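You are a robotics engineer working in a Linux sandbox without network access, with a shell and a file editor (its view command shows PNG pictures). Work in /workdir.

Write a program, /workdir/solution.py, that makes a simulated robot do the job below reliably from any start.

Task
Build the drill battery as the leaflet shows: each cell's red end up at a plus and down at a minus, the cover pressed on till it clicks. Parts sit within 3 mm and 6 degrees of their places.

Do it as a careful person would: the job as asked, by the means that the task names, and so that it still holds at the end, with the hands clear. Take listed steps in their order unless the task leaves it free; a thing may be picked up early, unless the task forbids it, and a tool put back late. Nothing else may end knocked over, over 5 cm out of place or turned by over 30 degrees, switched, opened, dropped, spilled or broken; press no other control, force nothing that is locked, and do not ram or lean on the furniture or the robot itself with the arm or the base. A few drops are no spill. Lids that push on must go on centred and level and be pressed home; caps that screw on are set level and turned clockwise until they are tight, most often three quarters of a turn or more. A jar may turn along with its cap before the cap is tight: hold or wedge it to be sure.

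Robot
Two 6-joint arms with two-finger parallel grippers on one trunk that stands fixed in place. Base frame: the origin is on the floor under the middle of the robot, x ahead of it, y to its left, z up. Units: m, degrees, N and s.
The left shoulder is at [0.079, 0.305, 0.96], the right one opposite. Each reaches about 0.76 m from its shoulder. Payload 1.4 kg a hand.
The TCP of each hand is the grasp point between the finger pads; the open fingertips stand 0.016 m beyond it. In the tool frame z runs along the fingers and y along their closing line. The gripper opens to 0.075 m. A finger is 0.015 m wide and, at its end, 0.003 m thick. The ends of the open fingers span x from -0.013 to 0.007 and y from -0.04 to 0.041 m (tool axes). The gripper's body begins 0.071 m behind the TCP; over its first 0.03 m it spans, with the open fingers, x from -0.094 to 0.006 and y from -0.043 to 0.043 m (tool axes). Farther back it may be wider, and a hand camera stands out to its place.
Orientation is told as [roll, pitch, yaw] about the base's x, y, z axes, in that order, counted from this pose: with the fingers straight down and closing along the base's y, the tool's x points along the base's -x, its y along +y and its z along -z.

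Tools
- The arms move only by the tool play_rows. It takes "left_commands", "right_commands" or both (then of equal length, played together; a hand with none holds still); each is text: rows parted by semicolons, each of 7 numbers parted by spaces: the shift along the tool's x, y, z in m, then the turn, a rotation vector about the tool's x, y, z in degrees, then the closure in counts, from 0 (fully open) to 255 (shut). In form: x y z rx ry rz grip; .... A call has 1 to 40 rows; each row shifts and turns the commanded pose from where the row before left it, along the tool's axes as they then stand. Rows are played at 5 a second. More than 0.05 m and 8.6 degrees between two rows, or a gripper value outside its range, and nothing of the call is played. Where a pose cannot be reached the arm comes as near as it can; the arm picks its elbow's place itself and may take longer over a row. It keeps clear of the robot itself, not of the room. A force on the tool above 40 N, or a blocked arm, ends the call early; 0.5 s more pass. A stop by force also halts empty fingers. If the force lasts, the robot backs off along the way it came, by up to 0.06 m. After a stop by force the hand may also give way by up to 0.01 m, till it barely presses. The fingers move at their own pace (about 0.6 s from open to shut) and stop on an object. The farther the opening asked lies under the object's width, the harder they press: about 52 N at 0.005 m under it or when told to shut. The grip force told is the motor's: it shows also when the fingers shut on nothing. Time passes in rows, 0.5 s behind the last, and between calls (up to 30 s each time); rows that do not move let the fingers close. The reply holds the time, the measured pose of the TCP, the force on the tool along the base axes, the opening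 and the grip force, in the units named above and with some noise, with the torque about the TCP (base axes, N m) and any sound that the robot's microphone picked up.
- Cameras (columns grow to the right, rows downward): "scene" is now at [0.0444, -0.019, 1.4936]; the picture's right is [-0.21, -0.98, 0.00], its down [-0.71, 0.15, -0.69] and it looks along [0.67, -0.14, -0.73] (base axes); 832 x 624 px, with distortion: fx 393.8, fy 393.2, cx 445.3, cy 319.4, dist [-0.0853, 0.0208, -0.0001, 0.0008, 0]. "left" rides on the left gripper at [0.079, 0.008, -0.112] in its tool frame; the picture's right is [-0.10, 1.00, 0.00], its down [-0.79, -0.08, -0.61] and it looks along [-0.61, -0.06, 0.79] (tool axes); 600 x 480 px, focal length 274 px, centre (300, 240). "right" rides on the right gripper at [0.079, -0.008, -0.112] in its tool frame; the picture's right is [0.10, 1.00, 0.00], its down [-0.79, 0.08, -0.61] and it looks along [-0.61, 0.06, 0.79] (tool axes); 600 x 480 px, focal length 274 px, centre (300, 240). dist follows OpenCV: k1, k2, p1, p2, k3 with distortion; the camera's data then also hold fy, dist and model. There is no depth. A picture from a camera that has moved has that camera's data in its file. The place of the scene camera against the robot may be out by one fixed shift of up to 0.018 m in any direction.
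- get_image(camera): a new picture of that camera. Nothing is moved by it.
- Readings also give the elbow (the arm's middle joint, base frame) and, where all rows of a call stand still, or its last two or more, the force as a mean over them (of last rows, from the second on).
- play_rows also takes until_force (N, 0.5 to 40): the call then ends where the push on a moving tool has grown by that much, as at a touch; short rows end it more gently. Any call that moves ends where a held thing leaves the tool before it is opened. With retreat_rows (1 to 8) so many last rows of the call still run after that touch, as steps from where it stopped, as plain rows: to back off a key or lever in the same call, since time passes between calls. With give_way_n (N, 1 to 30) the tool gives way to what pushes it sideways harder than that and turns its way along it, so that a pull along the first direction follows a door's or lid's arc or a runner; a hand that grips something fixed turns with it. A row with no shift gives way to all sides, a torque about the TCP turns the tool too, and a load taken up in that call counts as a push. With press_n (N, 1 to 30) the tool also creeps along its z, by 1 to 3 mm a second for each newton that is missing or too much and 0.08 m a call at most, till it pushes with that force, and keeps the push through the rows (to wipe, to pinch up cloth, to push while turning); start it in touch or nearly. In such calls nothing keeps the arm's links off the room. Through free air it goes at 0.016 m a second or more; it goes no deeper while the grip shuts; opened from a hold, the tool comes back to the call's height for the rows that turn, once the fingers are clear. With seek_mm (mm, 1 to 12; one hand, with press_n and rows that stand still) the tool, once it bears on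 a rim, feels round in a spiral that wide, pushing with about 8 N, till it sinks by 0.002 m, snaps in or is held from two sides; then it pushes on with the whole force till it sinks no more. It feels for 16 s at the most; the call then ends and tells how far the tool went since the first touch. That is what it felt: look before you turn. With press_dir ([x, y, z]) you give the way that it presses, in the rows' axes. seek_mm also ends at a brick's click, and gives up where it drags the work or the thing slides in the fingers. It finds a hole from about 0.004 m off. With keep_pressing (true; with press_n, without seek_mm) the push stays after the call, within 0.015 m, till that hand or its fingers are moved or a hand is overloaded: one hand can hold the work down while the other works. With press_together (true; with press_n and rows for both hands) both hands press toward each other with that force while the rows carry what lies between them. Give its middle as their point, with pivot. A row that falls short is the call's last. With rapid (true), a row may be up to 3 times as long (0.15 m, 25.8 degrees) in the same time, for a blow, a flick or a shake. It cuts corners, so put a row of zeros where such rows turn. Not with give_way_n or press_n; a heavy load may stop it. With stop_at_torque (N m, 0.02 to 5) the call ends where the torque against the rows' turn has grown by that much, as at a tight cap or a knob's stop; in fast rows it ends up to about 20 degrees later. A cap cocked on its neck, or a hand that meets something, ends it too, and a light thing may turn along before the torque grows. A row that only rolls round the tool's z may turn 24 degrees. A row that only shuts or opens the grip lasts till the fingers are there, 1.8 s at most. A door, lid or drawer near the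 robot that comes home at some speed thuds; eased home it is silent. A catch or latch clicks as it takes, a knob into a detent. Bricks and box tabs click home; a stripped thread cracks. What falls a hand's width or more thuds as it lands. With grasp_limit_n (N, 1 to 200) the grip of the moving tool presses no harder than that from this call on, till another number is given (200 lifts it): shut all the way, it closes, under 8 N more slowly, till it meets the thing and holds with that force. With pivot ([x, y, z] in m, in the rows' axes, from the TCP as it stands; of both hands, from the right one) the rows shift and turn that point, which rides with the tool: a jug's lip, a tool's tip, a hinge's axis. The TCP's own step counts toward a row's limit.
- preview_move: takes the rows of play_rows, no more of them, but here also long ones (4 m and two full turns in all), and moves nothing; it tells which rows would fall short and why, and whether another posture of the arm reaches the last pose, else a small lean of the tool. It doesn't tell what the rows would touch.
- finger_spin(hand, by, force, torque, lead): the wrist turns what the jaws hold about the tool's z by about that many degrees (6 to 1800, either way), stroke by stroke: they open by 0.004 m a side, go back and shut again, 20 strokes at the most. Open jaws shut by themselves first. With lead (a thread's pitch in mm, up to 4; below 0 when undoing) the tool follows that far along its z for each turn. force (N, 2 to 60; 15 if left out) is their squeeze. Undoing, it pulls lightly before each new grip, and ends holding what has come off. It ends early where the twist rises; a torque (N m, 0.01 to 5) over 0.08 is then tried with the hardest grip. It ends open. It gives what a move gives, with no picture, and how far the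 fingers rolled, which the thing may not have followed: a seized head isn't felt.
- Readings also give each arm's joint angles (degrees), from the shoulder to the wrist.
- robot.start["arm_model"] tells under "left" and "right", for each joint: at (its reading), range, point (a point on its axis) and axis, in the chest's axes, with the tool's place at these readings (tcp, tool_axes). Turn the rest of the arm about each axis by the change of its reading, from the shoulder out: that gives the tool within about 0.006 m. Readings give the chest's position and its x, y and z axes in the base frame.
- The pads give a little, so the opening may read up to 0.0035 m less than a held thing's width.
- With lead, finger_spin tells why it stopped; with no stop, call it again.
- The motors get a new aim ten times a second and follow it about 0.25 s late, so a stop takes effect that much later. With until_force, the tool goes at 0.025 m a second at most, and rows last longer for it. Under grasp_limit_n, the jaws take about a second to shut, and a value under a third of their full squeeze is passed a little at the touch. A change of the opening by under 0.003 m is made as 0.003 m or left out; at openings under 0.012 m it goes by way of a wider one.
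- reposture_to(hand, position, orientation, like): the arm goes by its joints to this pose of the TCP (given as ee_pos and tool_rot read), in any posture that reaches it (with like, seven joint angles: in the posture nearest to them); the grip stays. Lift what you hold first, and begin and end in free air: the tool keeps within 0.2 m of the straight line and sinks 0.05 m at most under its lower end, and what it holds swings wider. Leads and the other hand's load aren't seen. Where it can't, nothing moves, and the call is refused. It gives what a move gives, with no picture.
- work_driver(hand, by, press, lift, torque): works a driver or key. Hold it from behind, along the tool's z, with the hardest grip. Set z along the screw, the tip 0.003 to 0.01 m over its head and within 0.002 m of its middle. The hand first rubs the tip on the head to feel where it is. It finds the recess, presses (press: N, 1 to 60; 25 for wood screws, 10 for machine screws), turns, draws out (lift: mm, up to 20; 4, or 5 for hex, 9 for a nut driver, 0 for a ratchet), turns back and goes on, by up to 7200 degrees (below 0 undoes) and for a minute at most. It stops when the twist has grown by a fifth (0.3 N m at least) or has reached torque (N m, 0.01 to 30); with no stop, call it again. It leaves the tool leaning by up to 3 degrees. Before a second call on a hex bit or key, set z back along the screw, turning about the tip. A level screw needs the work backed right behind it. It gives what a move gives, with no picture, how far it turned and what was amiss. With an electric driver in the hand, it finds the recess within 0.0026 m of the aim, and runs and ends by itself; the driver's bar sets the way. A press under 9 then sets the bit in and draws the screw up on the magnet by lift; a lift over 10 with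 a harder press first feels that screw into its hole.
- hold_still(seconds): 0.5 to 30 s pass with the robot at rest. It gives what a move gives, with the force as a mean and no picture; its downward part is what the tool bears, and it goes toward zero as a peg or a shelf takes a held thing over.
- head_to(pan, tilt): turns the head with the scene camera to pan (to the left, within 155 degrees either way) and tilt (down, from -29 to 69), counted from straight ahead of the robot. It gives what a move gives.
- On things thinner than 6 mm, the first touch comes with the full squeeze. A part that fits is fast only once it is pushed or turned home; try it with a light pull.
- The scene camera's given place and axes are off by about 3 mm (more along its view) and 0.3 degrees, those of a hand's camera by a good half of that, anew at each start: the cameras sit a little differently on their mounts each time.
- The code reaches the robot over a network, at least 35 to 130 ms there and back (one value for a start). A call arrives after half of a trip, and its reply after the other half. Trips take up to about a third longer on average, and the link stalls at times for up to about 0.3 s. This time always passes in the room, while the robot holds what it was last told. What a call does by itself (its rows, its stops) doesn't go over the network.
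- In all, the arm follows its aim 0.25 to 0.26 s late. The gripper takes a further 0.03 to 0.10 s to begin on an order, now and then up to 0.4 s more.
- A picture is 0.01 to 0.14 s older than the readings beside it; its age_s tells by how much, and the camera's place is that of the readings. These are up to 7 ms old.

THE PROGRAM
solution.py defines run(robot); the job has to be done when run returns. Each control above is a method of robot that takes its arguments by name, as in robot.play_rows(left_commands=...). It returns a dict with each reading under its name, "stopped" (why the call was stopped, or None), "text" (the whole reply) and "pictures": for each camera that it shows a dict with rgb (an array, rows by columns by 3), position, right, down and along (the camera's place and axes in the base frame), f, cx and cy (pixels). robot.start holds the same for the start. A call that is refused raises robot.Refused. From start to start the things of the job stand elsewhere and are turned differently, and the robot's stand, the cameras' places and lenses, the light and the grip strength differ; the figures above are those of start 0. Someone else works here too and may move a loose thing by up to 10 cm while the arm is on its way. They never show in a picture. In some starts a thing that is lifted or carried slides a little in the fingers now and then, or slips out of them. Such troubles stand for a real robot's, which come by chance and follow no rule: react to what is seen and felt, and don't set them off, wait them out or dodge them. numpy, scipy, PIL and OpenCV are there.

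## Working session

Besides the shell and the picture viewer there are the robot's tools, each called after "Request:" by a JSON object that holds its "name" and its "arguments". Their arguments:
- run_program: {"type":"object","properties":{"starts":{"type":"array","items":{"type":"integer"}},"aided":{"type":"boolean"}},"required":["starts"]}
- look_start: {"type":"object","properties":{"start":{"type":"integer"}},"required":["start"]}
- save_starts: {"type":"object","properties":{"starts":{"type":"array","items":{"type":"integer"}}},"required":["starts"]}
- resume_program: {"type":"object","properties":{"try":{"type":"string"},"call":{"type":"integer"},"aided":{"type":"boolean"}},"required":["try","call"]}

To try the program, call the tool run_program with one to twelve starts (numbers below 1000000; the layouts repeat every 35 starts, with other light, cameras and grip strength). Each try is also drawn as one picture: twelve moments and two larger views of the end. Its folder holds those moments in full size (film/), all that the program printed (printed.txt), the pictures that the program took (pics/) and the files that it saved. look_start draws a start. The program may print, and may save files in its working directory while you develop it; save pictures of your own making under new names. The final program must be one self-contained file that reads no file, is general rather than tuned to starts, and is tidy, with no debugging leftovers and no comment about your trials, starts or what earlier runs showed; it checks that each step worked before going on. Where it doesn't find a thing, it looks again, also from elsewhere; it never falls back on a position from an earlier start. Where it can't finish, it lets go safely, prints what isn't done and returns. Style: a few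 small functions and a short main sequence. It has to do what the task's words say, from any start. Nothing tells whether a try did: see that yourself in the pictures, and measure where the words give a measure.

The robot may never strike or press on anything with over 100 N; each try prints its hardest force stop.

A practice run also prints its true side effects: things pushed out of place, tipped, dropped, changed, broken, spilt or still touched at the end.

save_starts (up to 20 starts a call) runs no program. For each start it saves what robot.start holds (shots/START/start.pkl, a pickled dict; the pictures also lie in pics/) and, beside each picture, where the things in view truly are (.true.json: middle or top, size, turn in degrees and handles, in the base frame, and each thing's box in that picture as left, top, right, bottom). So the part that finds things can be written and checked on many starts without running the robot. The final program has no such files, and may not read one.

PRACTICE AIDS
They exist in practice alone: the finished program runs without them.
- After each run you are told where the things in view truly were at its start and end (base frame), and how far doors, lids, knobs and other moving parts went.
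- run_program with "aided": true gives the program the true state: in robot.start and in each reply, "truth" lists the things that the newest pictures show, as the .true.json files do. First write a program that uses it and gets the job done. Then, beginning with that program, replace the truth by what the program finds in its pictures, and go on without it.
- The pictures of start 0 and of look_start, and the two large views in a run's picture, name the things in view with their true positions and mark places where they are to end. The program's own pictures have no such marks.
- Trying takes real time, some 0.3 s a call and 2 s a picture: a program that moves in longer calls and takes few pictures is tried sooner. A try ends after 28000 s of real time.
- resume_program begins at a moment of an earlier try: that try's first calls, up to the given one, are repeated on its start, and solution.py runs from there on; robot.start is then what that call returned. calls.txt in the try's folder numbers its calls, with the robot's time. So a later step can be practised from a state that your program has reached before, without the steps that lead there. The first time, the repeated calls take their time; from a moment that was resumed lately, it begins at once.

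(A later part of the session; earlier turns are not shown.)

```bash
cd /workdir && cat parts/c_vision.py parts/d_arm.py
```

```text
# ---------------------------------------------------------------- fitting shapes to pictures

Edges = namedtuple("Edges", "points tangents change")
Fit = namedtuple("Fit", "pose score")
GAMMA = 2.2


def camera_pose(picture):
    return pose(picture["position"], Rotation.from_matrix(np.c_[picture["right"], picture["down"], picture["along"]]))


class View:
    """An undistorted picture, its camera's pose, and a mask of the pixels that show the room."""

    def __init__(self, picture):
        self.pose = camera_pose(picture)
        self.focal = np.array([picture["f"], picture.get("fy", picture["f"])])
        self.centre = np.array([picture["cx"], picture["cy"]]) - 0.5
        lens = np.vstack([np.c_[np.diag(self.focal), self.centre], [0, 0, 1]])
        rgb = np.ascontiguousarray(picture["rgb"])
        self.rgb = cv2.undistort(rgb, lens, np.array(picture.get("dist", np.zeros(5)))).astype(np.float32)
        self.free = np.pad(np.ones(np.array(rgb.shape[:2]) - 8, np.uint8), 4)

    def pixels(self, points):
        return points[..., :2] / np.maximum(points[..., 2:], 1e-3) * self.focal + self.centre

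    def rays(self, uv):
        return unit(np.concatenate([(uv - self.centre) / self.focal, np.ones_like(uv[..., :1])], -1))

    def without(self, T, clouds):
        """The same view, with the hull of each cloud of points (at pose T in the base frame) masked out."""
        view = copy(self)
        view.free = self.free.copy()
        for points in clouds:
            hull = cv2.convexHull(np.rint(self.pixels(carry(inv(self.pose) @ T, points))).astype(np.int32))
            cv2.fillConvexPoly(view.free, hull, 0)
            cv2.polylines(view.free, [hull], True, 0, 5)
        return view

    def on_level(self, uv, z):
        """The point at height z that shows at a pixel."""
        ray = self.pose[:3, :3] @ self.rays(np.asarray(uv, float))
        return self.pose[:3, 3] + ray * (z - self.pose[2, 3]) / min(ray[2], -0.01)


def lookup(image, uv):
    u, v = np.moveaxis(np.rint(uv).astype(int), -1, 0)
    return image[v.clip(0, image.shape[0] - 1), u.clip(0, image.shape[1] - 1)]


def cast(solids, rays):
    """Distance to, and shaded colour of, the first solid on each ray from the origin."""
    depth, colour = np.full(len(rays), np.inf), np.tile(np.array(WOOD, float), (len(rays), 1))
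    for solid in solids:
        eye, way = inv(solid.frame)[:3, 3], rays @ solid.frame[:3, :3] + 1e-12
        a, b = (-solid.half - eye) / way, (solid.half - eye) / way
        near, far = np.minimum(a, b), np.maximum(a, b)
        if solid.round:
            flat = (way[:, :2] ** 2).sum(1)
            middle = -way[:, :2] @ eye[:2] / flat
            square = middle ** 2 - (eye[:2] @ eye[:2] - solid.half[0] ** 2) / flat
            chord = np.sqrt(np.abs(square)) * np.sign(square)
            near[:, :2], far[:, :2] = (middle - chord)[:, None], (middle + chord)[:, None]
        t = near.max(1)
        hit = (t < far.min(1)) & (t > 0) & (t < depth)
        depth[hit] = t[hit]
        colour[hit] = np.outer(np.where((near[hit, 2] == t[hit]) | solid.round, 1, 0.6), solid.colour)
    return depth, colour


def outline(solid, eye, gap):
    """Points along a solid's edges as seen from eye, and the edges' directions there."""
    def line(a, b):
        count = int(norm(b - a) / gap + 0.37)
        return a + np.outer((np.arange(count) + 0.5) / max(count, 1), b - a), np.tile(unit(b - a), (count, 1))

    half, thick = solid.half, solid.half[2] > 2e-4
    if solid.round:
        angles = np.linspace(0, 2 * np.pi, int(2 * np.pi * half[0] / gap) + 2, endpoint=False)
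        ring = np.c_[np.cos(angles), np.sin(angles), 0 * angles]
        parts = [(half * (ring + [0, 0, end]), np.cross([0, 0, 1], ring)) for end in ((1, -1) if thick else (0,))]
        x, y, _ = carry(inv(solid.frame), [eye])[0]
        for a in np.arctan2(y, x) + np.array([1, -1]) * np.arccos(half[0] / max(np.hypot(x, y), half[0])):
            parts.append(line(half * [np.cos(a), np.sin(a), -1], half * [np.cos(a), np.sin(a), 1]))
    else:
        ends = [(np.roll([-1, u, v], k), np.roll([1, u, v], k)) for k, u, v in product(range(3), (1, -1), (1, -1))]
        parts = [line(half * a, half * b) for a, b in ends if thick or a[2] > 0]
    points, tangents = (np.vstack(column) for column in zip(*parts))
    return carry(solid.frame, points), tangents @ solid.frame[:3, :3].T


def project(view, T, points, tangents):
    """The pixels of edge points, and the edges' normals in the picture."""
    uv = view.pixels(carry(T, points))
    along = unit(view.pixels(carry(T, points + 1e-4 * tangents)) - uv)
    return uv, np.c_[-along[:, 1], along[:, 0]]


def visible_edges(view, shape, T, others, gap):
    """The shape's edge points that show at pose T (camera frame), with the change of colour across each."""
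    points, tangents = (np.vstack(column) for column in zip(*[outline(s, inv(T)[:3, 3], gap) for s in shape]))
    uv, normal = project(view, T, points, tangents)
    seen, solids = carry(T, points), placed(shape, T) + list(others)
    i = np.flatnonzero((lookup(view.free, uv) > 0) & (seen[:, 2] > 0.02))
    i = i[cast(solids, unit(seen[i]))[0] > norm(seen[i], axis=1) - 4e-4]
    across = uv[i] + np.array([-1.8, -0.3, 0.3, 1.8])[:, None, None] * normal[i]
    colour = cast(solids, view.rays(across).reshape(-1, 3))[1].reshape(4, -1, 3)
    steps = np.diff(np.log(colour + 20), axis=0)
    keep = (np.abs(steps[::2]).max((0, 2)) < 0.5) & (colour.min((0, 2)) > 0) & (norm(steps[1], axis=1) > 0.4)
    change = steps[1][keep]
    hue = change - change.mean(1, keepdims=True)
    return Edges(points[i[keep]], tangents[i[keep]], np.where(norm(hue, axis=1, keepdims=True) > 0.5, hue, change))


def find_edges(view, edges, T, reach):
    """For each edge point, where along its normal the picture's edge lies, and how plain it is."""
    uv, normal = project(view, T, edges.points, edges.tangents)
    steps = np.arange(-reach - 2, reach + 2.01, 0.5)
    grid, along = uv[:, None] + steps[:, None] * normal[:, None], (normal[:, ::-1] * [1, -1])[:, None]
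    rgb = np.mean([cv2.remap(view.rgb, np.float32(grid + k * along), None, cv2.INTER_CUBIC)
                   for k in (-1.2, 0, 1.2)], 0).clip(0)
    profile = np.einsum("nsc,nc->ns", np.log(rgb + 20), unit(edges.change))
    rise, rows = profile[:, 6:-2] - profile[:, 2:-6], np.arange(len(uv))
    best = np.argmax(np.minimum(rise, 0.6) * (1 - 0.5 * (steps[4:-4] / reach) ** 2) + 0.05 * rise, 1)
    light = 1000 * (rgb / 255) ** GAMMA
    light -= light.mean(2, keepdims=True) * (np.abs(edges.change.sum(1)) < 1e-6)[:, None, None]
    for _ in range(3):
        window = light[rows[:, None], best[:, None] + np.arange(9)]
        gain = np.einsum("nsc,nc->ns", np.diff(window, axis=1), unit(window[:, 7] - window[:, 1]))
        gain = np.maximum(gain - 0.25 * gain.max(1, keepdims=True), 0) + 1e-6
        exact = best + gain @ (np.arange(8) - 3.5) / gain.sum(1)
        best = np.rint(exact).astype(int).clip(0, rise.shape[1] - 1)
    plain = (rise[rows, best] / np.clip(0.5 * norm(edges.change, axis=1), 0.3, 0.5)).clip(0, 1)
    return uv + (exact / 2 - reach)[:, None] * normal, normal, plain


def refine(view, shape, T, prior, slack, others=(), gap=0.002, reaches=(6, 4, 3, 2, 2)):
    """Pulls pose T (camera frame) onto the picture's edges; the score is the share of edges found."""
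    stiffness = 1 / np.array(slack) ** 2
    for k, reach in enumerate(reaches):
        if k % 2 == 0:
            edges = visible_edges(view, shape, T, others, gap)
        if len(edges.points) < 12:
            return Fit(T, 0.0)
        goal, normal, plain = find_edges(view, edges, T, reach)
        for scale in (reach / 2, reach / 3, reach / 5):
            trials = np.array([T] + [T @ untwist(1e-5 * step) for step in np.eye(6)])
            misses = ((goal - view.pixels(carry(trials, edges.points))) * normal).sum(-1)
            slopes, weight = (misses[0] - misses[1:]) / 1e-5, plain ** 2 / (1 + (misses[0] / scale) ** 2) ** 2
            pull = slopes @ (weight * misses[0]) + stiffness * twist(inv(T) @ prior)
            T = T @ untwist(np.linalg.solve(slopes * weight @ slopes.T + np.diag(stiffness), pull))
    return Fit(T, float(np.mean(plain * np.exp(-(misses[0] / 0.9) ** 2))))


def tones(rgb):
    """Logarithmic colours, in which hue counts for more than brightness."""
    logs = cv2.GaussianBlur(np.log(np.float32(rgb) + 20), (0, 0), 0.7)
    return logs - 0.5 * logs.mean(2, keepdims=True)


def match(view, shape, guesses, span, step):
    """Draws the shape at each guess (camera frame) and slides that over the picture by up to span pixels."""
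    reach = int(span / step) + 1
    shown = np.where(view.free[..., None], view.rgb, np.median(view.rgb[view.free > 0][::20], axis=0))
    small = cv2.resize(shown, None, fx=1 / step, fy=1 / step, interpolation=cv2.INTER_AREA)
    picture, fits = np.pad(tones(small), [[reach] * 2, [reach] * 2, [0, 0]], "edge"), []
    points = corners(shape)
    for T in guesses:
        uv = view.pixels(carry(T, points)) / step
        (left, top), (right, bottom) = np.clip([uv.min(0) - 2, uv.max(0) + 3], 0, small.shape[1::-1]).astype(int)
        if min(right - left, bottom - top) < 5:
            continue
        grid = (np.dstack(np.meshgrid(np.arange(left, right), np.arange(top, bottom))) + 0.5) * step - 0.5
        depth, colour = cast(placed(shape, T), view.rays(grid.reshape(-1, 2)))
        colour[colour.max(1) == 0] = WOOD
        mask = cv2.dilate(np.uint8(depth < np.inf).reshape(grid.shape[:2]), np.ones((5, 5))) * lookup(view.free, grid)
        window = picture[top:bottom + 2 * reach, left:right + 2 * reach]
        scores = cv2.matchTemplate(window, tones(colour.reshape(*mask.shape, 3)), cv2.TM_CCOEFF_NORMED, mask=mask)
        _, score, _, where = cv2.minMaxLoc(np.where(np.abs(scores) < 1, scores, np.float32(0)))
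        old, new = view.rays(grid.mean((0, 1)) + np.array([[reach, reach], where]) * step - reach * step)
        fits.append(Fit(untwist(np.r_[0, 0, 0, np.cross(old, new)]) @ T, score))
    return sorted(fits, key=lambda fit: -fit.score)


def likeness(view, shape, T, points):
    """How well the shape at T (camera frame) explains the picture round the given points of it."""
    uv = view.pixels(carry(T, points))
    grid = np.dstack(np.meshgrid(*[np.arange(low, high) for low, high in zip(uv.min(0), uv.max(0))]))
    drawn = cast(placed(shape, T), view.rays(grid.reshape(-1, 2)))[1].reshape(*grid.shape[:2], 3)
    shown = tones(lookup(view.rgb, grid))
    return cv2.matchTemplate(shown, tones(drawn), cv2.TM_CCOEFF_NORMED, mask=lookup(view.free, grid))[0, 0]
# ---------------------------------------------------------------- an arm

DRAG = np.array([0.6, 1.75, 1.15, 1.5, 1.2, 0.98])
BACKLASH = np.array([0.16, 0.08, 0.03, 0.05, 0.11, 0.08])
LEAST_STEP = np.array([0.2, 0.55, 0.45, 0.15, 0.12, 0.12])
SCATTER = np.array([0.13, 0.3, 0.3, 0.17, 0.13, 0.13])
STIFFNESS = np.radians([80, 80, 80, 10, 10, 10])
ERROR_SPREAD = np.r_[0.7, 1, 1, 4, 3, 3, [0.015] * 3, [0.002] * 3]
PARKED = np.array([-50, -5, 103, 72, 90, 0.0])
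WIDEST = 0.075


class Arm:
    """Moves one arm despite its joints' friction, and learns how far its readings are off.

    q holds the joint angles, way the sense in which each joint last moved, and aim the angles last commanded;
    each joint trails its aim by drag.
    errors holds six joint offsets, a shift of the arm's base and a shift of its camera.
    load is the thing in the fingers, and held its pose in the tool's frame; shunned lists postures that led to setbacks.
    """

    def __init__(self, robot, side):
        self.robot, self.side, self.sign = robot, side, 1 if side == "left" else -1
        self.way, self.drag, self.closure = np.zeros(6), DRAG.copy(), 0
        self.load, self.held, self.heard, self.shunned = None, None, "", []
        self.read(robot.start)
        self.aim = self.q.copy()
        self.mount = inv(forward(self.sign, self.q)) @ camera_pose(robot.start["pictures"][side])
        self.errors, self.sightings, self.centrings = np.zeros(12), [], []

    def read(self, reply):
        turned = Rotation.from_euler("xyz", reply[self.side + "_tool_rot"], degrees=True)
        self.q = inverse(self.sign, pose(reply[self.side + "_ee_pos"], turned) @ DOWN) - self.way * BACKLASH
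        self.width, self.reply = reply[self.side + "_width"], reply
        self.heard += reply["text"]

    def tool(self, q=None):
        return shift(*self.errors[6:9]) @ forward(self.sign, (self.q if q is None else q) + self.errors[:6])

    def eye(self):
        return shift(*self.errors[9:]) @ self.mount

    def joints(self, T):
        return inverse(self.sign, shift(*-self.errors[6:9]) @ T) - self.errors[:6]

    def cargo(self):
        """The corners of each solid of the load, in the tool's frame."""
        return [corners([solid]) for solid in self.load.hull(self.held)] if self.load else []

    def look(self):
        view = View(self.robot.get_image(camera=self.side)["pictures"][self.side])
        self.q = inverse(self.sign, view.pose @ inv(self.mount)) - self.way * BACKLASH
        view.pose = self.tool() @ self.eye()
        return view

    def calibrate(self):
        """Fits the errors to where things were seen, and to held things lying midway between the fingers."""
        def misfit(errors):
            self.errors = errors
            seen = twist(inv(known) @ self.tool(q) @ self.eye() @ found) / spread
            aside = [(self.eye() @ point)[1] / 3e-4 for point in self.centrings]
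            return np.r_[np.arcsinh(seen.ravel()), aside, errors / ERROR_SPREAD]

        q, found, known, spread = (np.array(column) for column in zip(*self.sightings))
        self.errors = least_squares(misfit, self.errors, x_scale=ERROR_SPREAD).x

    def play(self, aims, **options):
        """Commands the joint angles row by row, splitting rows that are too long."""
        route = [self.aim]
        for aim in aims:
            step = twist(inv(forward(self.sign, route[-1])) @ forward(self.sign, aim))
            count = int(max(norm(step[:3]) / 0.044, norm(step[3:]) / 0.135)) + 1
            route += list(np.linspace(route[-1], aim, count + 1)[1:])
        poses = forward(self.sign, np.array(route))
        steps = twist(inv(poses[:-1]) @ poses[1:]) * np.repeat([1, 180 / np.pi], 3)
        rows = [" ".join("%.6f" % value for value in step) + " %d" % self.closure for step in steps]
        for first in range(0, len(rows), 40):
            commands = {self.side + "_commands": ";".join(rows[first:first + 40])}
            self.read(self.robot.play_rows(**commands, **options))
            trace("play", self, route[min(first + 40, len(rows))], len(rows))  #DBG
            self.aim = route[min(first + 40, len(rows))]
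            if self.reply["stopped"]:
                self.aim = self.q.copy()
                raise Setback("the %s arm stopped: %s" % (self.side, self.reply["stopped"]))

    def follow(self, path, kick=0.0, doubt=0.008):
        """Moves along joint angles, leading each joint by its drag; a miss under doubt metres teaches the drag."""
        start, aims = self.q, []
        moving = np.abs(path - start).max(0) > 0.1
        for before, after in zip([start, *path], path):
            self.way = np.where(moving & (after != before), np.sign(after - before), self.way)
            aims.append(np.where(moving, after + self.way * self.drag, start + 0.5 * self.way * self.drag))
        self.play([aims[0] + kick * moving * self.way * self.drag, *aims[1:], aims[-1]])
        slid = self.way * (self.q - [start, *path][-min(len(path) + 1, 5)]) > 0.4
        excess = (path[-1] - self.q) * slid
        trace("follow", self, start, path[-1], self.way * moving, slid)  #DBG
        if norm((self.tool() - self.tool(path[-1]))[:3, 3]) < doubt:
            self.aim = self.aim - 0.45 * excess
            self.drag = (self.drag + 0.15 * self.way * excess.clip(-0.5, 0.5)).clip(0.5 * DRAG, 1.8 * DRAG)

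    def glide(self, goal, pace=0.012, doubt=0.008):
        """Moves the tool straight to the goal, by pace metres a row at most."""
        here = self.tool()
        step = twist(inv(here) @ goal)
        count = int(max(norm(step[:3]), 0.2 * norm(step[3:])) / pace) + 1
        line = np.array([here @ untwist(step * k / count) for k in range(1, count + 1)])
        self.follow(self.joints(line).clip(LOWEST - 2, HIGHEST + 2), doubt=doubt)

    def rise(self, height):
        self.glide(shift(z=height) @ self.tool(), doubt=0)

    def settle(self, goal, held, weights, tolerance):
        """Nudges as few joints as will do, till the held frame lies near the goal; returns how many nudges it took."""
        kick = np.array([0.2, 0.1, 0.1, 0.2, 0.2, 0.2])
        for attempt in range(7):
            misses = twist(inv(goal) @ self.tool(self.q + np.eye(7, 6, -1) * 0.1) @ held) * weights
            trace("settle", self, misses[0])  #DBG
            if norm(misses[0]) < tolerance * (1 + attempt / 8):
                break
            slopes, choices = (misses[1:] - misses[0]).T / 0.1, []
            for used in map(np.array, list(product((0, 1), repeat=6))[1:]):
                lever = slopes * used
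                step = -np.linalg.solve(lever.T @ lever + np.eye(6) * 1e-8, lever.T @ misses[0])
                step = np.sign(step) * np.maximum(np.abs(step), LEAST_STEP) * used
                choices.append((norm(misses[0] + slopes @ step) ** 2 + norm(SCATTER * lever) ** 2, step))
            start, step = self.q, min(choices, key=lambda choice: choice[0])[1]
            self.follow(np.array([start + step]), kick)
            kick += 0.12 * ((self.q - start) * step < 0.3 * step ** 2)
        return attempt

    def push(self, point, force):
        """Bears down with force newtons on a point fixed to the tool, by offsetting the soft joints' aims, and eases off."""
        heights = (self.tool(self.q + np.eye(7, 6, -1) * 0.1) @ [*point, 1])[:, 2]
        offset = force * (heights[0] - heights[1:]) / np.radians(0.1) / STIFFNESS
        self.way = np.sign(offset)
        aim = self.q + offset + np.clip(offset, -self.drag, self.drag)
        self.play([*np.linspace(self.aim, aim, 6)[1:], aim, aim, *np.linspace(aim, self.q, 4)])

    def set_opening(self, opening):
        self.closure = int(round(255 * (1 - min(opening, WIDEST) / WIDEST)))

    def grip(self, opening):
        self.set_opening(opening)
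        self.play([self.q + 0.5 * self.way * self.drag] * 2)
```

```bash
cd /workdir && cat parts/e_survey.py parts/f_plan.py parts/z_debug.py
```

```text
# ---------------------------------------------------------------- the bench as the head sees it

class Thing:
    """Something on the bench, with the parts fitted to it.

    charted is its pose as the head saw it, for as long as it has not been touched.
    """

    def __init__(self, kind, where=None):
        self.kind, self.pose, self.charted, self.parts = kind, where, where, []

    def hull(self, T):
        return placed(self.kind.hull + [solid for kind, seat in self.parts for solid in placed(kind.hull, seat)], T)

    def shape(self):
        return self.kind.shape + [solid for kind, seat in self.parts for solid in placed(kind.shape, seat)]


def grounded(view, T, z):
    """Slides a pose in the camera's frame along its ray to height z, and sets it level."""
    return shift(*view.on_level(view.pixels(T[:3, 3]), z)) @ turn("z", yaw_of(view.pose @ T))


def spot(view, shape, z, places, yaws, span, step):
    """Finds one thing that stands at height z, within span pixels of one of the places."""
    def search(poses, span, step):
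        return match(view, shape, inv(view.pose) @ np.array(poses), span, step)

    rough = search([shift(x, y, z) @ turn("z", yaw) for x, y in places for yaw in yaws], span, step)
    closer = [grounded(view, fit.pose, z) @ turn("z", yaw) for fit in rough[:5] for yaw in (-6, -3, 0, 3, 6)]
    if np.ptp(yaws) > 180:
        closer += [T @ turn("z", 180) for T in closer]
    best = search(closer, 3 * step, step // 2)[0]
    return Fit(grounded(view, best.pose, z), best.score)


def spot_cells(view, mat):
    """Takes each green blot near the mat for a standing cell, and tells by its top which way up it is."""
    logs = cv2.GaussianBlur(np.log(view.rgb + 20), (0, 0), 0.8)
    logs -= np.median(logs[view.free > 0], axis=0)
    red, green, blue = np.moveaxis(logs, 2, 0)
    blots = np.uint8(green - np.maximum(red, blue) > 0.16) * view.free
    _, _, stats, middles = cv2.connectedComponentsWithStats(blots)
    redness, cells = cv2.dilate(red - np.maximum(green, blue), np.ones((5, 5))), []
    for uv in middles[1:][stats[1:, cv2.CC_STAT_AREA] > 20]:
        x, y, _ = view.on_level(uv, BENCH + 0.026)
        if abs(x - mat.pose[0, 3]) > 0.35 or abs(y - mat.pose[1, 3]) > 0.55:
            continue
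        top = view.pixels(carry(inv(view.pose), [(x, y, BENCH + 0.046)]))[0]
        kind, z = PLUS_CELL if lookup(redness, top) > 0.12 else MINUS_CELL, BENCH + 0.002
        fit = match(view, kind.shape + [SOCKET], [inv(view.pose) @ shift(x, y, z)], 4, 1)[0]
        cells.append(Thing(kind, shift(*grounded(view, fit.pose, z)[:3, 3])))
    return cells


def chart(view, parts):
    """Finds the given parts in the head's picture; returns those found, the leaflet, the mat and the loose cells."""
    places = [(x, 0) for x in np.arange(0.45, 0.8, 0.06)]
    leaflet = Thing(LEAFLET, spot(view, LEAFLET.shape, BENCH, places, [0], 130, 4).pose)
    view = view.without(leaflet.pose @ turn("y", -60), [list(product((0.025, 0.31), (-0.2, 0.2), [0]))])
    x, y, _ = leaflet.pose[:3, 3]
    places, found = [(x - 0.17, y + side) for side in (-0.3, 0, 0.3)], []
    for part in parts:
        fit = spot(view, part.shape(), BENCH + 0.003 * (part.kind is CASE), places, range(0, 360, 15), 100, 2)
        note("chart", part.kind.name, round(fit.score, 2), mm(fit.pose))  #DBG
        if fit.score > 0.5:
            part.pose = part.charted = fit.pose
            found.append(part)
        if part in found and part.kind is CASE:
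            view = view.without(part.pose, [corners([solid]) for solid in part.hull(np.eye(4))])
    mat = Thing(MAT, spot(view, MAT.shape, BENCH, [(x - 0.12, y)], [0], 80, 2).pose)
    return found + [leaflet, mat] + spot_cells(view, mat)
# ---------------------------------------------------------------- planning grips and ways

Grip = namedtuple("Grip", "point heading width opening")
Plan = namedtuple("Plan", "cost arm grip grasp start goal")

CELL_GRIP = Grip((0, 0, 38), 0, 0.022, 0.046)
GRIPS = {
    CASE.name: [Grip((0, 0, 19), h, 0.060, 0.075) for h in (0, 180)]
    + [Grip((x, 0, 45), h, width, 0.032) for x, width in ((-68, 0.008), (68, 0.005)) for h in range(0, 360, 30)],
    BOARD.name: [Grip((-25, 0, 36), h, 0.021, 0.044) for h in (90, 270)],
    COVER.name: [Grip((-25, 0, 52), h, 0.032, 0.054) for h in (90, 270)],
}
TILTS = np.r_[-45:55:5, 55:66:2.5]
SPINS = np.arange(0, 360, 15)
LIFT = 0.06


def grasp_pose(grip, tilt):
    """The tool's pose in the part's frame, with the fingers' ends on the grip's point."""
    return shift(*np.array(grip.point) / 1000) @ turn("z", grip.heading) @ turn("y", -tilt) @ DOWN @ shift(z=-0.008)


def hand_balls(width):
    """Centres (tool frame) and radii of balls that stand for the hand."""
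    fingers_ = [a + share * (b - a) for f in fingers(width) for a, b in f[[(0, 4), (1, 5), (2, 9), (3, 10)], :]
                for share in (0, 0.12, 0.3, 0.6, 1)]
    body = list(product((-0.094, -0.042, 0.01), (-0.046 - width / 2, -0.03, 0.03, 0.046 + width / 2), [-0.071]))
    bulk = [(0.079, 0, -0.112), (0.04, 0, -0.125), (-0.044, 0, -0.13), (-0.044, 0, -0.19)]
    return np.vstack([fingers_, body, bulk]), np.r_[np.zeros(len(fingers_) + len(body)), 0.018, 0.02, 0.05, 0.05]


def clearance(tools, width, solids, load=()):
    """The least gap between the hand (with the load's points) and the solids or the bench, for each tool pose.

    Low down, where a cell block may stand, the gap to the bench counts for less.
    """
    centres, radii = hand_balls(width)
    points = carry(tools, np.vstack([centres, *load]))
    radii = np.pad(radii, (0, points.shape[-2] - len(radii)))
    gaps = points[..., 2] - radii - BENCH
    gaps = np.maximum(gaps - BLOCK_HEIGHT, 0.25 * gaps)
    for solid in solids:
        near = distance(tools[..., :3, 3], solid) < 0.2
        gaps[near] = np.minimum(gaps[near], distance(points[near], solid) - radii)
    return gaps.min(-1)


def strain(arm, tools, slack):
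    """How near tool poses bring the joints to their limits; infinite beyond them."""
    q = arm.joints(tools)
    room = np.minimum(q - LOWEST, HIGHEST - q) + slack
    twisted = 0.4 * ((q[..., 4] - 90) / 90) ** 2 + 0.2 * (q[..., 5] / 110) ** 2
    stretched = ((55 - q[..., 2]).clip(0) / 22) ** 2
    shunned = sum(0.7 * np.exp(-(norm(q - posture, axis=-1) / 25) ** 2) for posture in arm.shunned)
    return np.where(room.min(-1) > 0, np.exp(-room / 8).sum(-1) + twisted + stretched + shunned, np.inf)


def stance_cost(arm, tools, rise, width, solids, slack=0):
    """The cost of coming down from rise above each tool pose; slack forgives so many degrees and millimetres."""
    cost = np.maximum(strain(arm, tools, slack), strain(arm, shift(z=rise) @ tools, slack))
    able = np.isfinite(cost)
    if solids and able.any():
        gap = np.min([clearance(shift(z=z) @ tools[able], width, solids) for z in (0, 0.02, rise)], 0) + slack / 1000
        cost[able] += np.where(gap > 0.001, 3 * np.exp(-gap / 0.005), np.inf)
    return cost


def spun(kind, poses):
    """The poses, and for a cell also each of them turned about its own axis."""
    return (np.reshape(poses, (-1, 1, 4, 4)) @ turn("z", SPINS if kind in CELLS else np.zeros(1))).reshape(-1, 4, 4)


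def plan_transfers(arms, kind, start, goals, rise, solids):
    """For each goal, the cheapest arm and grip that take a part there from start."""
    starts, plans = spun(kind, start), [Plan(np.inf, None, None, None, start, goal) for goal in goals]
    for arm, grip in product(arms, GRIPS.get(kind.name, [CELL_GRIP])):
        taking = stance_cost(arm, starts[:, None] @ grasp_pose(grip, TILTS), LIFT, grip.opening, solids)
        able = np.isfinite(taking.min(0))
        if not able.any():
            continue
        taking, grasps = taking[:, able], grasp_pose(grip, TILTS[able])
        total = (stance_cost(arm, goals[:, None] @ grasps, rise, grip.width + 0.01, solids) + taking.min(0)
                 + ((TILTS[able] - 10) / 35) ** 2 + 0.7 * (grip.width < 0.01))
        for n, k in enumerate(total.argmin(1)):
            if total[n, k] < plans[n].cost:
                plans[n] = Plan(total[n, k], arm, grip, grasps[k], starts[taking[:, k].argmin()], goals[n])
    return plans


def costs(plans):
    return np.array([plan.cost for plan in plans])


def cheapest(plans):
    return plans[costs(plans).argmin()]
import pickle as _pickle
_LOG=[];_TXT=[]
np.set_printoptions(precision=2,suppress=True,linewidth=200)
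def mm(T):
    t=twist(T);return np.r_[t[:3]*1000,np.degrees(t[3:])].round(1)
_ROBOT=[None,0,0.]
def note(*a):
    with open('notes.txt','a') as f: print('[%d %.0f]'%(_ROBOT[1],_ROBOT[2]),*a,file=f)
def trace(kind,arm,*a):
    r=arm.reply
    if kind=='play':
        _LOG.append((kind,arm.side,arm.q.copy(),a[0].copy(),r[arm.side+'_contact_force'],r[arm.side+'_wrist_torque'],r.get(arm.side+'_mean force'),_ROBOT[1]))
        extra=[l for l in r['text'].split('\n') if not l.startswith(("clock","left_","right_","chest","head ","left joints","right joints"))]
        if extra or r['stopped']: note('TEXT',r['stopped'],extra)
    else: _LOG.append((kind,arm.side,arm.drag.copy(),*a,_ROBOT[1]))
def _plain(x):
    if isinstance(x,Kind): return x.name
    if isinstance(x,Thing): return dict(kind=x.kind.name,pose=x.pose,parts=_plain(x.parts))
    if isinstance(x,Arm): return dict(side=x.side,q=x.q.copy(),aim=x.aim.copy(),errors=x.errors.copy(),mount=x.mount,width=x.width,drag=x.drag.copy())
    if isinstance(x,(tuple,list)): return [_plain(y) for y in x]
    return x.copy() if isinstance(x,np.ndarray) else x
def keep(*a): _LOG.append((*_plain(a),_ROBOT[1]))
class _Spy:
    def __init__(s,r): s.r=r;s.start=r.start;s.Refused=r.Refused;s.truth=r.start.get('truth')
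    def __getattr__(s,n):
        def call(**k):
            _ROBOT[1]+=1
            r=getattr(s.r,n)(**k);_ROBOT[2]=r.get('clock',_ROBOT[2])
            if n=='get_image':
                s.truth=r.get('truth');p=dict(r['pictures'][k['camera']])
                _LOG.append(('pic',k['camera'],p,s.truth,_ROBOT[1]))
            return r
        return call
_run=run
def run(robot):
    _ROBOT[0]=_Spy(robot)
    try: _run(_ROBOT[0])
    finally:
        for k,l in enumerate(_LOG):
            if l[0]=='pic': l[2]['rgb']=cv2.imencode('.png',np.ascontiguousarray(l[2]['rgb']))[1]
        _pickle.dump(_LOG,open('log.pkl','wb'))
```

```bash
cd /workdir && cat parts/g_job.py
```

```text
# ---------------------------------------------------------------- the job

Fitting = namedtuple("Fitting", "gates weights")
CELL_FITTING = Fitting((0.07, 0.049, 0.0295, 0.016), np.array([1000, 1000, 350, 25, 25, 2]))
FITTINGS = {
    BOARD.name: Fitting((0.045, 0.022, 0.012, -0.002), np.array([1000, 1000, 350, 20, 40, 68])),
    COVER.name: Fitting((0.09, 0.044, 0.031, 0.012, 0.0), np.array([800, 800, 300, 30, 40, 55])),
}
BOARD_SEAT, COVER_SEAT = shift(z=FLOOR + CELL_LENGTH), shift(z=LEDGE)
LOOSE = (0.02, 0.02, 0.02, 0.1, 0.1, 0.1)
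HEAD_POSES = [(0, 56), (-15, 52), (15, 52), (0, 64)]
GRASP_WEIGHTS = np.array([500, 700, 500, 25, 25, 25])


def seat_of(pocket):
    return shift(pocket.x / 1000, pocket.y / 1000, FLOOR)


def unknown(solids, T):
    return [solid._replace(colour=UNKNOWN) for solid in placed(solids, T)]


class Job:
    def __init__(self, robot):
        self.robot = robot
        self.arms = [Arm(robot, side) for side in ("left", "right")]
        self.case, self.board, self.cover = Thing(CASE), Thing(BOARD), Thing(COVER)
        self.things, self.head_poses = [], cycle(HEAD_POSES)

    def solids(self, *left_out):
        return [PLATFORM] + [solid for thing in self.things if thing not in left_out for solid in thing.hull(thing.pose)]

    def loose(self, *kinds):
        return [thing for thing in self.things if thing.kind in kinds]

    def busy(self):
        return [arm for arm in self.arms if arm.load]

    # ------------------------------------------------------------ moving

    def travel(self, arm, goal):
        """Swings the arm to joint angles, arching as high as it takes to clear everything."""
        count = int(np.abs((goal - arm.q) * [1.5, 1.5, 1.5, 1, 1, 1]).max() / 5) + 3
        share = (1 - np.cos(np.linspace(0, np.pi, count + 1)[1:, None])) / 2
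        for arch in (0, 3, 6, 10, 15, 22, 30):
            path = arm.q + share * (goal - arm.q) - arch * np.sin(np.pi * share) ** 0.6 * [0, 1, 0, -0.7, 0, 0]
            path = path.clip(LOWEST - 2, HIGHEST + 2)
            gaps = clearance(arm.tool(np.vstack([arm.q, path])), arm.width, self.solids(), arm.cargo())
            if gaps.min() > min(0.02, gaps[0] - 0.002, gaps[-1] - 0.002):
                break
        note("travel", arm.side, "arch", arch, "gap %.3f" % gaps.min(), goal.round())  #DBG
        arm.follow(path, doubt=0.04)

    def park(self, arms):
        for arm in arms:
            if np.abs(arm.q - PARKED).max() > 8:
                self.travel(arm, PARKED)

    def go(self, arm, goal):
        self.park([other for other in self.arms if other is not arm])
        self.travel(arm, arm.joints(goal))

    # ------------------------------------------------------------ looking

    def survey(self):
        """Charts the bench with the head, from one side after another till no part is missing."""
        self.park(self.arms)
        wanted = Counter(kind.name for kind in [CASE, BOARD, COVER] + 5 * list(CELLS))
        wanted -= Counter([kind.name for kind, _ in self.case.parts] + [arm.load.kind.name for arm in self.arms if arm.load])
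        charts = []
        for pan, tilt in islice(self.head_poses, len(HEAD_POSES)):
            self.robot.head_to(pan=pan, tilt=tilt)
            view = View(self.robot.get_image(camera="scene")["pictures"]["scene"])
            for arm in self.arms:
                view = view.without(arm.tool(), arm.cargo())
            things = chart(view, [part for part in (self.case, self.board, self.cover) if wanted[part.kind.name]])
            charts.append(((wanted - Counter(thing.kind.name for thing in things)).total(), things))
            note("survey", charts[-1][0], [(t.kind.name[-6:], (t.pose[:2, 3] * 1000).round().tolist()) for t in things])  #DBG
            if not charts[-1][0]:
                break
        self.things = min(charts, key=lambda entry: entry[0])[1]
        if wanted[CASE.name] and self.case not in self.things:
            raise Setback("the case is not found")

    def sight(self, arm, view, thing, span=24):
        """Finds a thing that stands on the bench in the hand's picture, and renews its pose."""
        round_ = thing.kind in CELLS
        shape, prior = thing.shape() + [SOCKET] * round_, inv(view.pose) @ thing.pose
        view = view.without(view.pose @ inv(arm.eye()), fingers(arm.width) + [PALM] + arm.cargo())
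        guesses = [prior] if round_ or span < 20 else prior @ turn("z", np.array([-6, -3, 0, 3, 6]))
        rough = match(view, shape, guesses, span, 2 if round_ else 3)
        if not round_ and (not rough or rough[0].score < 0.62):
            places = [thing.pose[:2, 3] + (x, y) for x, y in product((-0.025, 0, 0.025), repeat=2)]
            found = spot(view, shape, thing.pose[2, 3], places, yaw_of(thing.pose) + np.arange(-20, 21, 10), 50, 6)
            note("wide", rough and rough[0].score, found.score, mm(inv(thing.pose) @ found.pose))  #DBG
            prior = inv(view.pose) @ found.pose
            rough = match(view, shape, [prior], 8, 3)
        if not rough:
            raise Setback("the %s is out of sight" % thing.kind.name)
        slack = (0.02, 0.02, 0.02, 0.005, 0.005, 0.001) if round_ else LOOSE
        fit = refine(view, shape, rough[0].pose, prior, slack, gap=0.001 if round_ else 0.002)
        keep("sight", thing, arm, np.packbits(view.free), fit, rough[0], prior)  #DBG
        note("sight", thing.kind.name[-6:], "%.2f %.2f" % (rough[0].score, fit.score), mm(inv(thing.pose) @ view.pose @ fit.pose))  #DBG
        if fit.score < 0.3 or rough[0].score < 0.5:
            raise Setback("the %s is not where it was" % thing.kind.name)
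        sway = 0.05 if round_ else 0.015
        known, across = (thing.pose, 1) if thing.charted is None else (thing.charted, 0.005)
        spread = [across, across, 0.004 if round_ else 0.001, sway, sway, 9 if round_ else 8 * across]
        arm.sightings.append((arm.q, fit.pose, level(known, BENCH + (0.003 if thing is self.case else 0.002 * round_)), spread))
        arm.calibrate()
        thing.pose = arm.tool() @ arm.eye() @ fit.pose
        if round_:
            top = carry(thing.pose, [(0, 0, 0.038)])[0]
            thing.pose = shift(*top) @ turn("z", yaw_of(thing.pose)) @ shift(z=-0.038)

    def in_hand(self, arm, view, give=0.0004):
        """Finds the held thing in the hand's picture; returns its pose in the camera's frame.

        A cell's distance shows but faintly, so it is let change by about give only.
        """
        thing, prior = arm.load, inv(arm.eye()) @ arm.held
        round_ = thing.kind in CELLS
        view = view.without(arm.tool(), [] if round_ else fingers(arm.width) + [PALM])
        rough = match(view, thing.shape(), [prior], 20, 2 if round_ else 3)[0]
        slack = (give, 0.01, 0.01, 0.01, 0.01, 0.001) if round_ else LOOSE
        others = [] if thing is self.case else placed(self.case.shape(), inv(view.pose) @ self.case.pose)
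        fit = refine(view, thing.shape(), rough.pose, prior, slack, others, 0.001 if round_ else 0.002)
        keep("held", thing, arm, np.packbits(view.free), fit, rough, prior)  #DBG
        note("held", thing.kind.name[-6:], "%.2f %.2f" % (rough.score, fit.score), mm(inv(prior) @ fit.pose))  #DBG
        if fit.score < 0.15 or rough.score < 0.4:
            raise Setback("the %s is not seen in the hand" % thing.kind.name)
        arm.held = arm.eye() @ fit.pose
        return fit.pose

    def take_aim(self, arm):
        """Finds the held part and the case in one picture."""
        view = arm.look()
        found = self.in_hand(arm, view)
        if arm.load.kind in CELLS:
            arm.centrings.append(found @ [0, 0, 0.038, 1])
        self.sight(arm, view, self.case, 18)
        arm.held = arm.eye() @ found

    def get_bearings(self, arm):
        """Looks at the case and at one more part, to learn how far the arm's readings are off."""
        parts = sorted(self.loose(BOARD, COVER), key=lambda part: apart(part.pose, arm.tool(PARKED)))
        for thing in parts[:1] + [self.case]:
            tools = shift(*thing.pose[:2, 3], BENCH + 0.125) @ turn("z", SPINS)[:, None] @ turn("y", -TILTS) @ DOWN
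            cost = stance_cost(arm, tools, 0.02, WIDEST, self.solids()) + (TILTS / 35) ** 2
            if np.isfinite(cost.min()):
                self.go(arm, tools[np.unravel_index(cost.argmin(), cost.shape)])
                self.sight(arm, arm.look(), thing, span=60)
        note("errors", arm.side, arm.errors * np.repeat([1, 1000], 6))  #DBG

    # ------------------------------------------------------------ handling

    def take(self, thing, plan):
        """Picks a thing up."""
        arm = plan.arm
        if not arm:
            raise Setback("the %s is out of reach" % thing.kind.name)
        note("== take", thing.kind.name, arm.side, "cost %.1f" % plan.cost, plan.grip, "tilt %.0f" % (180 - lean_of(plan.grasp)), mm(plan.start), mm(plan.goal))  #DBG
        if not arm.sightings:
            self.get_bearings(arm)
        if thing.kind in CELLS:
            thing.pose = plan.start
        arm.set_opening(plan.grip.opening)
        self.go(arm, shift(z=LIFT) @ thing.pose @ plan.grasp)
        self.sight(arm, arm.look(), thing, span=40)
        arm.glide(shift(z=0.028) @ thing.pose @ plan.grasp)
        self.sight(arm, arm.look(), thing)
        arm.glide(thing.pose @ plan.grasp, 0.008)
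        note("reach", mm(inv(thing.pose @ plan.grasp) @ arm.tool()))  #DBG
        if (arm.tool() - thing.pose @ plan.grasp)[2, 3] > 0.01:
            raise Setback("the fingers do not get down to the %s" % thing.kind.name)
        arm.settle(thing.pose @ plan.grasp, np.eye(4), GRASP_WEIGHTS, 1.5)
        held = inv(arm.tool()) @ thing.pose
        note("grasp", mm(inv(plan.grasp) @ inv(held)))  #DBG
        arm.grip(0)
        note("width", arm.width)  #DBG
        thing.charted = None
        if abs(arm.width - plan.grip.width) > 0.004:
            arm.grip(plan.grip.opening)
            raise Setback("the fingers missed the %s" % thing.kind.name)
        arm.load, arm.held = thing, held
        self.things.remove(thing)
        arm.rise(LIFT)
        self.in_hand(arm, arm.look(), give=0.01)
        return arm

    def best_goal(self, arm, goals, rise):
        """The goal that the arm reaches best with its load, or None."""
        cost = stance_cost(arm, goals @ inv(arm.held), rise, arm.width + 0.01, self.solids(), slack=2)
        return goals[cost.argmin()] if np.isfinite(cost.min()) else None

    def release(self, arm):
        arm.load.pose, arm.load = arm.tool() @ arm.held, None
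        arm.grip(arm.width + 0.011)
        arm.rise(0.04)

    def set_down(self, arm, goal):
        self.go(arm, shift(z=LIFT) @ goal @ inv(arm.held))
        self.in_hand(arm, arm.look())
        arm.glide(shift(z=0.012) @ goal @ inv(arm.held))
        arm.settle(shift(z=0.012) @ goal, arm.held, GRASP_WEIGHTS * 0.7, 1.5)
        arm.glide(shift(z=-0.005) @ goal @ inv(arm.held), 0.004, doubt=0)
        note("set down", mm(inv(goal) @ arm.tool() @ arm.held))  #DBG
        self.things.append(arm.load)
        self.release(arm)

    def lower(self, arm, seat):
        """Lowers the held part onto its seat gate by gate; where it catches, goes back a gate and aims anew."""
        gates, weights = FITTINGS.get(arm.load.kind.name, CELL_FITTING)
        gate, fix = 0, np.eye(4)

        def miss(height):
            return inv(self.case.pose @ seat @ shift(z=height)) @ arm.tool() @ arm.held @ fix

        self.go(arm, self.case.pose @ seat @ shift(z=gates[0]) @ inv(arm.held))
        self.take_aim(arm)
        for _ in range(len(gates) + 12):
            gate += 1
            goal = self.case.pose @ seat @ shift(z=gates[gate]) @ inv(arm.held @ fix)
            last = gate == len(gates) - 1
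            arm.glide(goal, 0.004 if last else 0.008, doubt=0 if last else 0.008)
            note("gate", gate, mm(miss(0)), arm.reply[arm.side + "_contact_force"])  #DBG
            keep("gate", gate, arm, seat, miss(0))  #DBG
            if gate and miss(gates[gate])[2, 3] > 0.006:
                if last and arm.load.kind in CELLS:
                    self.take_aim(arm)
                    high, ray = miss(MOUTH - FLOOR)[2, 3], unit((inv(arm.held) @ arm.eye())[:3, 3])
                    fix = fix @ shift(*-ray * high / max(ray[2], 0.5) * (abs(high) < 0.004))
                note("BLOCKED", mm(miss(0)), mm(fix))  #DBG
                gate -= 2
            elif last:
                return
            else:
                for look in range(3):
                    self.take_aim(arm)
                    note("aim", mm(miss(0)))  #DBG
                    tolerance = (1.0 if gate == len(gates) - 2 else 1.5) * (1 + 0.3 * look)
                    if not arm.settle(self.case.pose @ seat @ shift(z=gates[gate]), arm.held @ fix, weights, tolerance):
                        break
        raise Setback("the %s does not go in" % arm.load.kind.name)

    def press_home(self, arm):
        """Bears down on the middle of the held cover, harder each time, till it clicks."""
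        for force in (16, 24, 31, 36):
            with suppress(Setback):
                arm.push(carry(arm.held, [(0, 0, 0.02)])[0], force)
            note("push", force, mm(inv(self.case.pose @ COVER_SEAT) @ arm.tool() @ arm.held), arm.reply[arm.side + "_contact_force"], arm.reply[arm.side + "_wrist_torque"])  #DBG
            if "snap" in arm.heard or "click" in arm.heard:
                return
        raise Setback("the cover does not click")

    def inspect(self, arm, kind, seat):
        """Checks that a part just let go sits in its place."""
        view, without = arm.look(), self.case.shape()
        self.case.parts.append((kind, seat))
        with suppress(Setback):
            self.sight(arm, view, self.case, 18)
        view, case = view.without(arm.tool(), fingers(arm.width) + [PALM]), inv(arm.tool() @ arm.eye()) @ self.case.pose
        points = carry(seat, corners([rod(0, 0, (30, 43), 22)] if kind in CELLS else kind.hull))
        shapes = [self.case.shape(), without, without + placed(kind.shape, seat @ shift(z=0.012))]
        scores = [likeness(view, shape, case, points) for shape in shapes]
        note("inspect", kind.name[-6:], np.round(scores, 2))  #DBG
        if np.argmax(scores):
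            self.case.parts.pop()
            raise Setback("the %s does not sit in its place" % kind.name)

    def mat_spots(self, kind):
        """Poses in which a part would stand firmly on the mat."""
        mat = self.loose(MAT)[0]
        if kind in CELLS:
            spots = mat.pose @ shift(*np.array(list(product(np.arange(-2, 3) * 0.028, np.arange(-4, 5) * 0.027))).T, 0.003)
            room = np.min([distance(spots[:, :3, 3], solid) for solid in self.solids()], 0)
            return spots[room > 0.035]
        places = shift(*np.array(list(product((-0.04, -0.018, 0.005), np.arange(-2, 3) * 0.03))).T, 0.003)
        spots = (mat.pose @ places[:, None] @ turn("z", SPINS)).reshape(-1, 4, 4)
        return spots[self.on_mat(spots)]

    def on_mat(self, poses):
        feet = carry(inv(self.loose(MAT)[0].pose) @ poses, list(product((-0.055, 0.055), (-0.015, 0.015), [0])))
        return (np.abs(feet[..., :2]) < (0.075, 0.13)).all((-1, -2))

    def put_aside(self, arm):
        """Stands a held cell on the mat, and any other part where it was taken from."""
        kind = arm.load.kind
        goal = self.best_goal(arm, spun(kind, self.mat_spots(kind) if kind in CELLS else arm.load.pose), LIFT)
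        self.set_down(arm, arm.load.pose if goal is None else goal)

    def fetch(self, kind, goals, rise):
        """Picks up the part of the kind that is best brought to one of the goals, by way of the mat if need be."""
        options = [(cheapest(plan_transfers(self.arms, kind, thing.pose, goals, rise, self.solids(thing))), thing)
                   for thing in self.loose(kind)]
        if not options:
            raise Setback("no %s is found" % kind.name)
        plan, thing = min(options, key=lambda option: option[0].cost)
        if kind in CELLS and plan.cost > 3.3:
            spots, solids = self.mat_spots(kind), self.solids(thing)
            there = plan_transfers(self.arms, kind, thing.pose, spun(kind, spots), LIFT, solids)
            there = [cheapest(there[n:n + len(SPINS)]) for n in range(0, len(there), len(SPINS))]
            on = [cheapest(plan_transfers(self.arms, kind, spot, goals, rise, solids)) for spot in spots]
            best = np.argmin(0.5 * costs(there) + costs(on))
            if 0.5 * there[best].cost + on[best].cost < plan.cost:
                self.set_down(self.take(thing, there[best]), there[best].goal)
                plan = on[best]
        return self.take(thing, plan)

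    # ------------------------------------------------------------ the steps

    def place_case(self):
        """Stands the case on the mat where the hands can best fit all the parts."""
        case = self.case
        for arm in self.busy():
            self.put_aside(arm)
        spots = np.vstack([[case.pose], self.mat_spots(CASE)])
        moves = plan_transfers(self.arms, CASE, case.pose, spots, LIFT, self.solids(case))
        cost = np.r_[1.5 * (not self.on_mat(case.pose)), 1 + 0.5 * costs(moves[1:])]
        for part in self.loose(BOARD, COVER):
            fitting, solids = FITTINGS[part.kind.name], self.solids(part, case, *self.loose(*CELLS))
            seats = spots @ (BOARD_SEAT if part is self.board else COVER_SEAT)
            cost += costs(plan_transfers(self.arms, part.kind, part.pose, seats, fitting.gates[0], solids)).clip(0, 20)
        places, index = np.unique(spots[:, :3, 3] + [0, 0, 0.02], axis=0, return_inverse=True)
        for cell in self.loose(*CELLS):
            plans = plan_transfers(self.arms, cell.kind, cell.pose, spun(cell.kind, shift(*places.T)), 0.05, [])
            cost += 0.3 * costs(plans).reshape(len(places), -1).min(1).clip(0, 5)[index]
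        if cost.argmin():
            plan = moves[cost.argmin()]
            self.set_down(self.take(case, plan), plan.goal)
            self.survey()

    def fit(self, kind, seat):
        """Fetches a part of the kind and seats it in the case."""
        gates = FITTINGS.get(kind.name, CELL_FITTING).gates
        goals, rise = spun(kind, self.case.pose @ seat @ shift(z=gates[-1])), gates[0] - gates[-1]
        arm = self.busy()[0] if self.busy() else self.fetch(kind, goals, rise)
        goal = self.best_goal(arm, spun(kind, self.case.pose @ seat @ shift(z=gates[-1])), rise)
        if goal is None:
            raise Setback("the %s cannot be brought to its place in this grip" % kind.name)
        seat = seat @ turn("z", yaw_of(inv(self.case.pose @ seat) @ goal))
        arm.heard, self.case.charted = "", None
        self.lower(arm, seat)
        if kind is COVER:
            self.press_home(arm)
        self.release(arm)
        self.inspect(arm, kind, seat)

    def recover(self, regrip):
        """Backs the hands off and charts the bench anew; with regrip, also puts down what they hold."""
        for arm in self.arms:
            if arm.load and arm.width < 0.003:
                arm.load = None
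            if np.abs(arm.q - PARKED).max() > 8:
                arm.shunned.append(arm.q)
                arm.rise(max(0, BENCH + 0.13 - arm.tool()[2, 3]))
        self.survey()
        for arm in self.busy() * regrip:
            self.put_aside(arm)

    def attempt(self, step, *arguments):
        for count in range(8):
            try:
                if count:
                    self.recover(regrip=count % 2 == 0)
                return step(*arguments)
            except Setback as setback:
                note("SETBACK", setback)  #DBG
                trouble = setback
        raise trouble


def run(robot):
    job = Job(robot)
    job.attempt(job.survey)
    job.attempt(job.place_case)
    for pocket in ROWS[0] + ROWS[1]:
        job.attempt(job.fit, PLUS_CELL if pocket.plus else MINUS_CELL, seat_of(pocket))
    job.attempt(job.fit, BOARD, BOARD_SEAT)
    job.attempt(job.fit, COVER, COVER_SEAT)
    job.park(job.arms)
```

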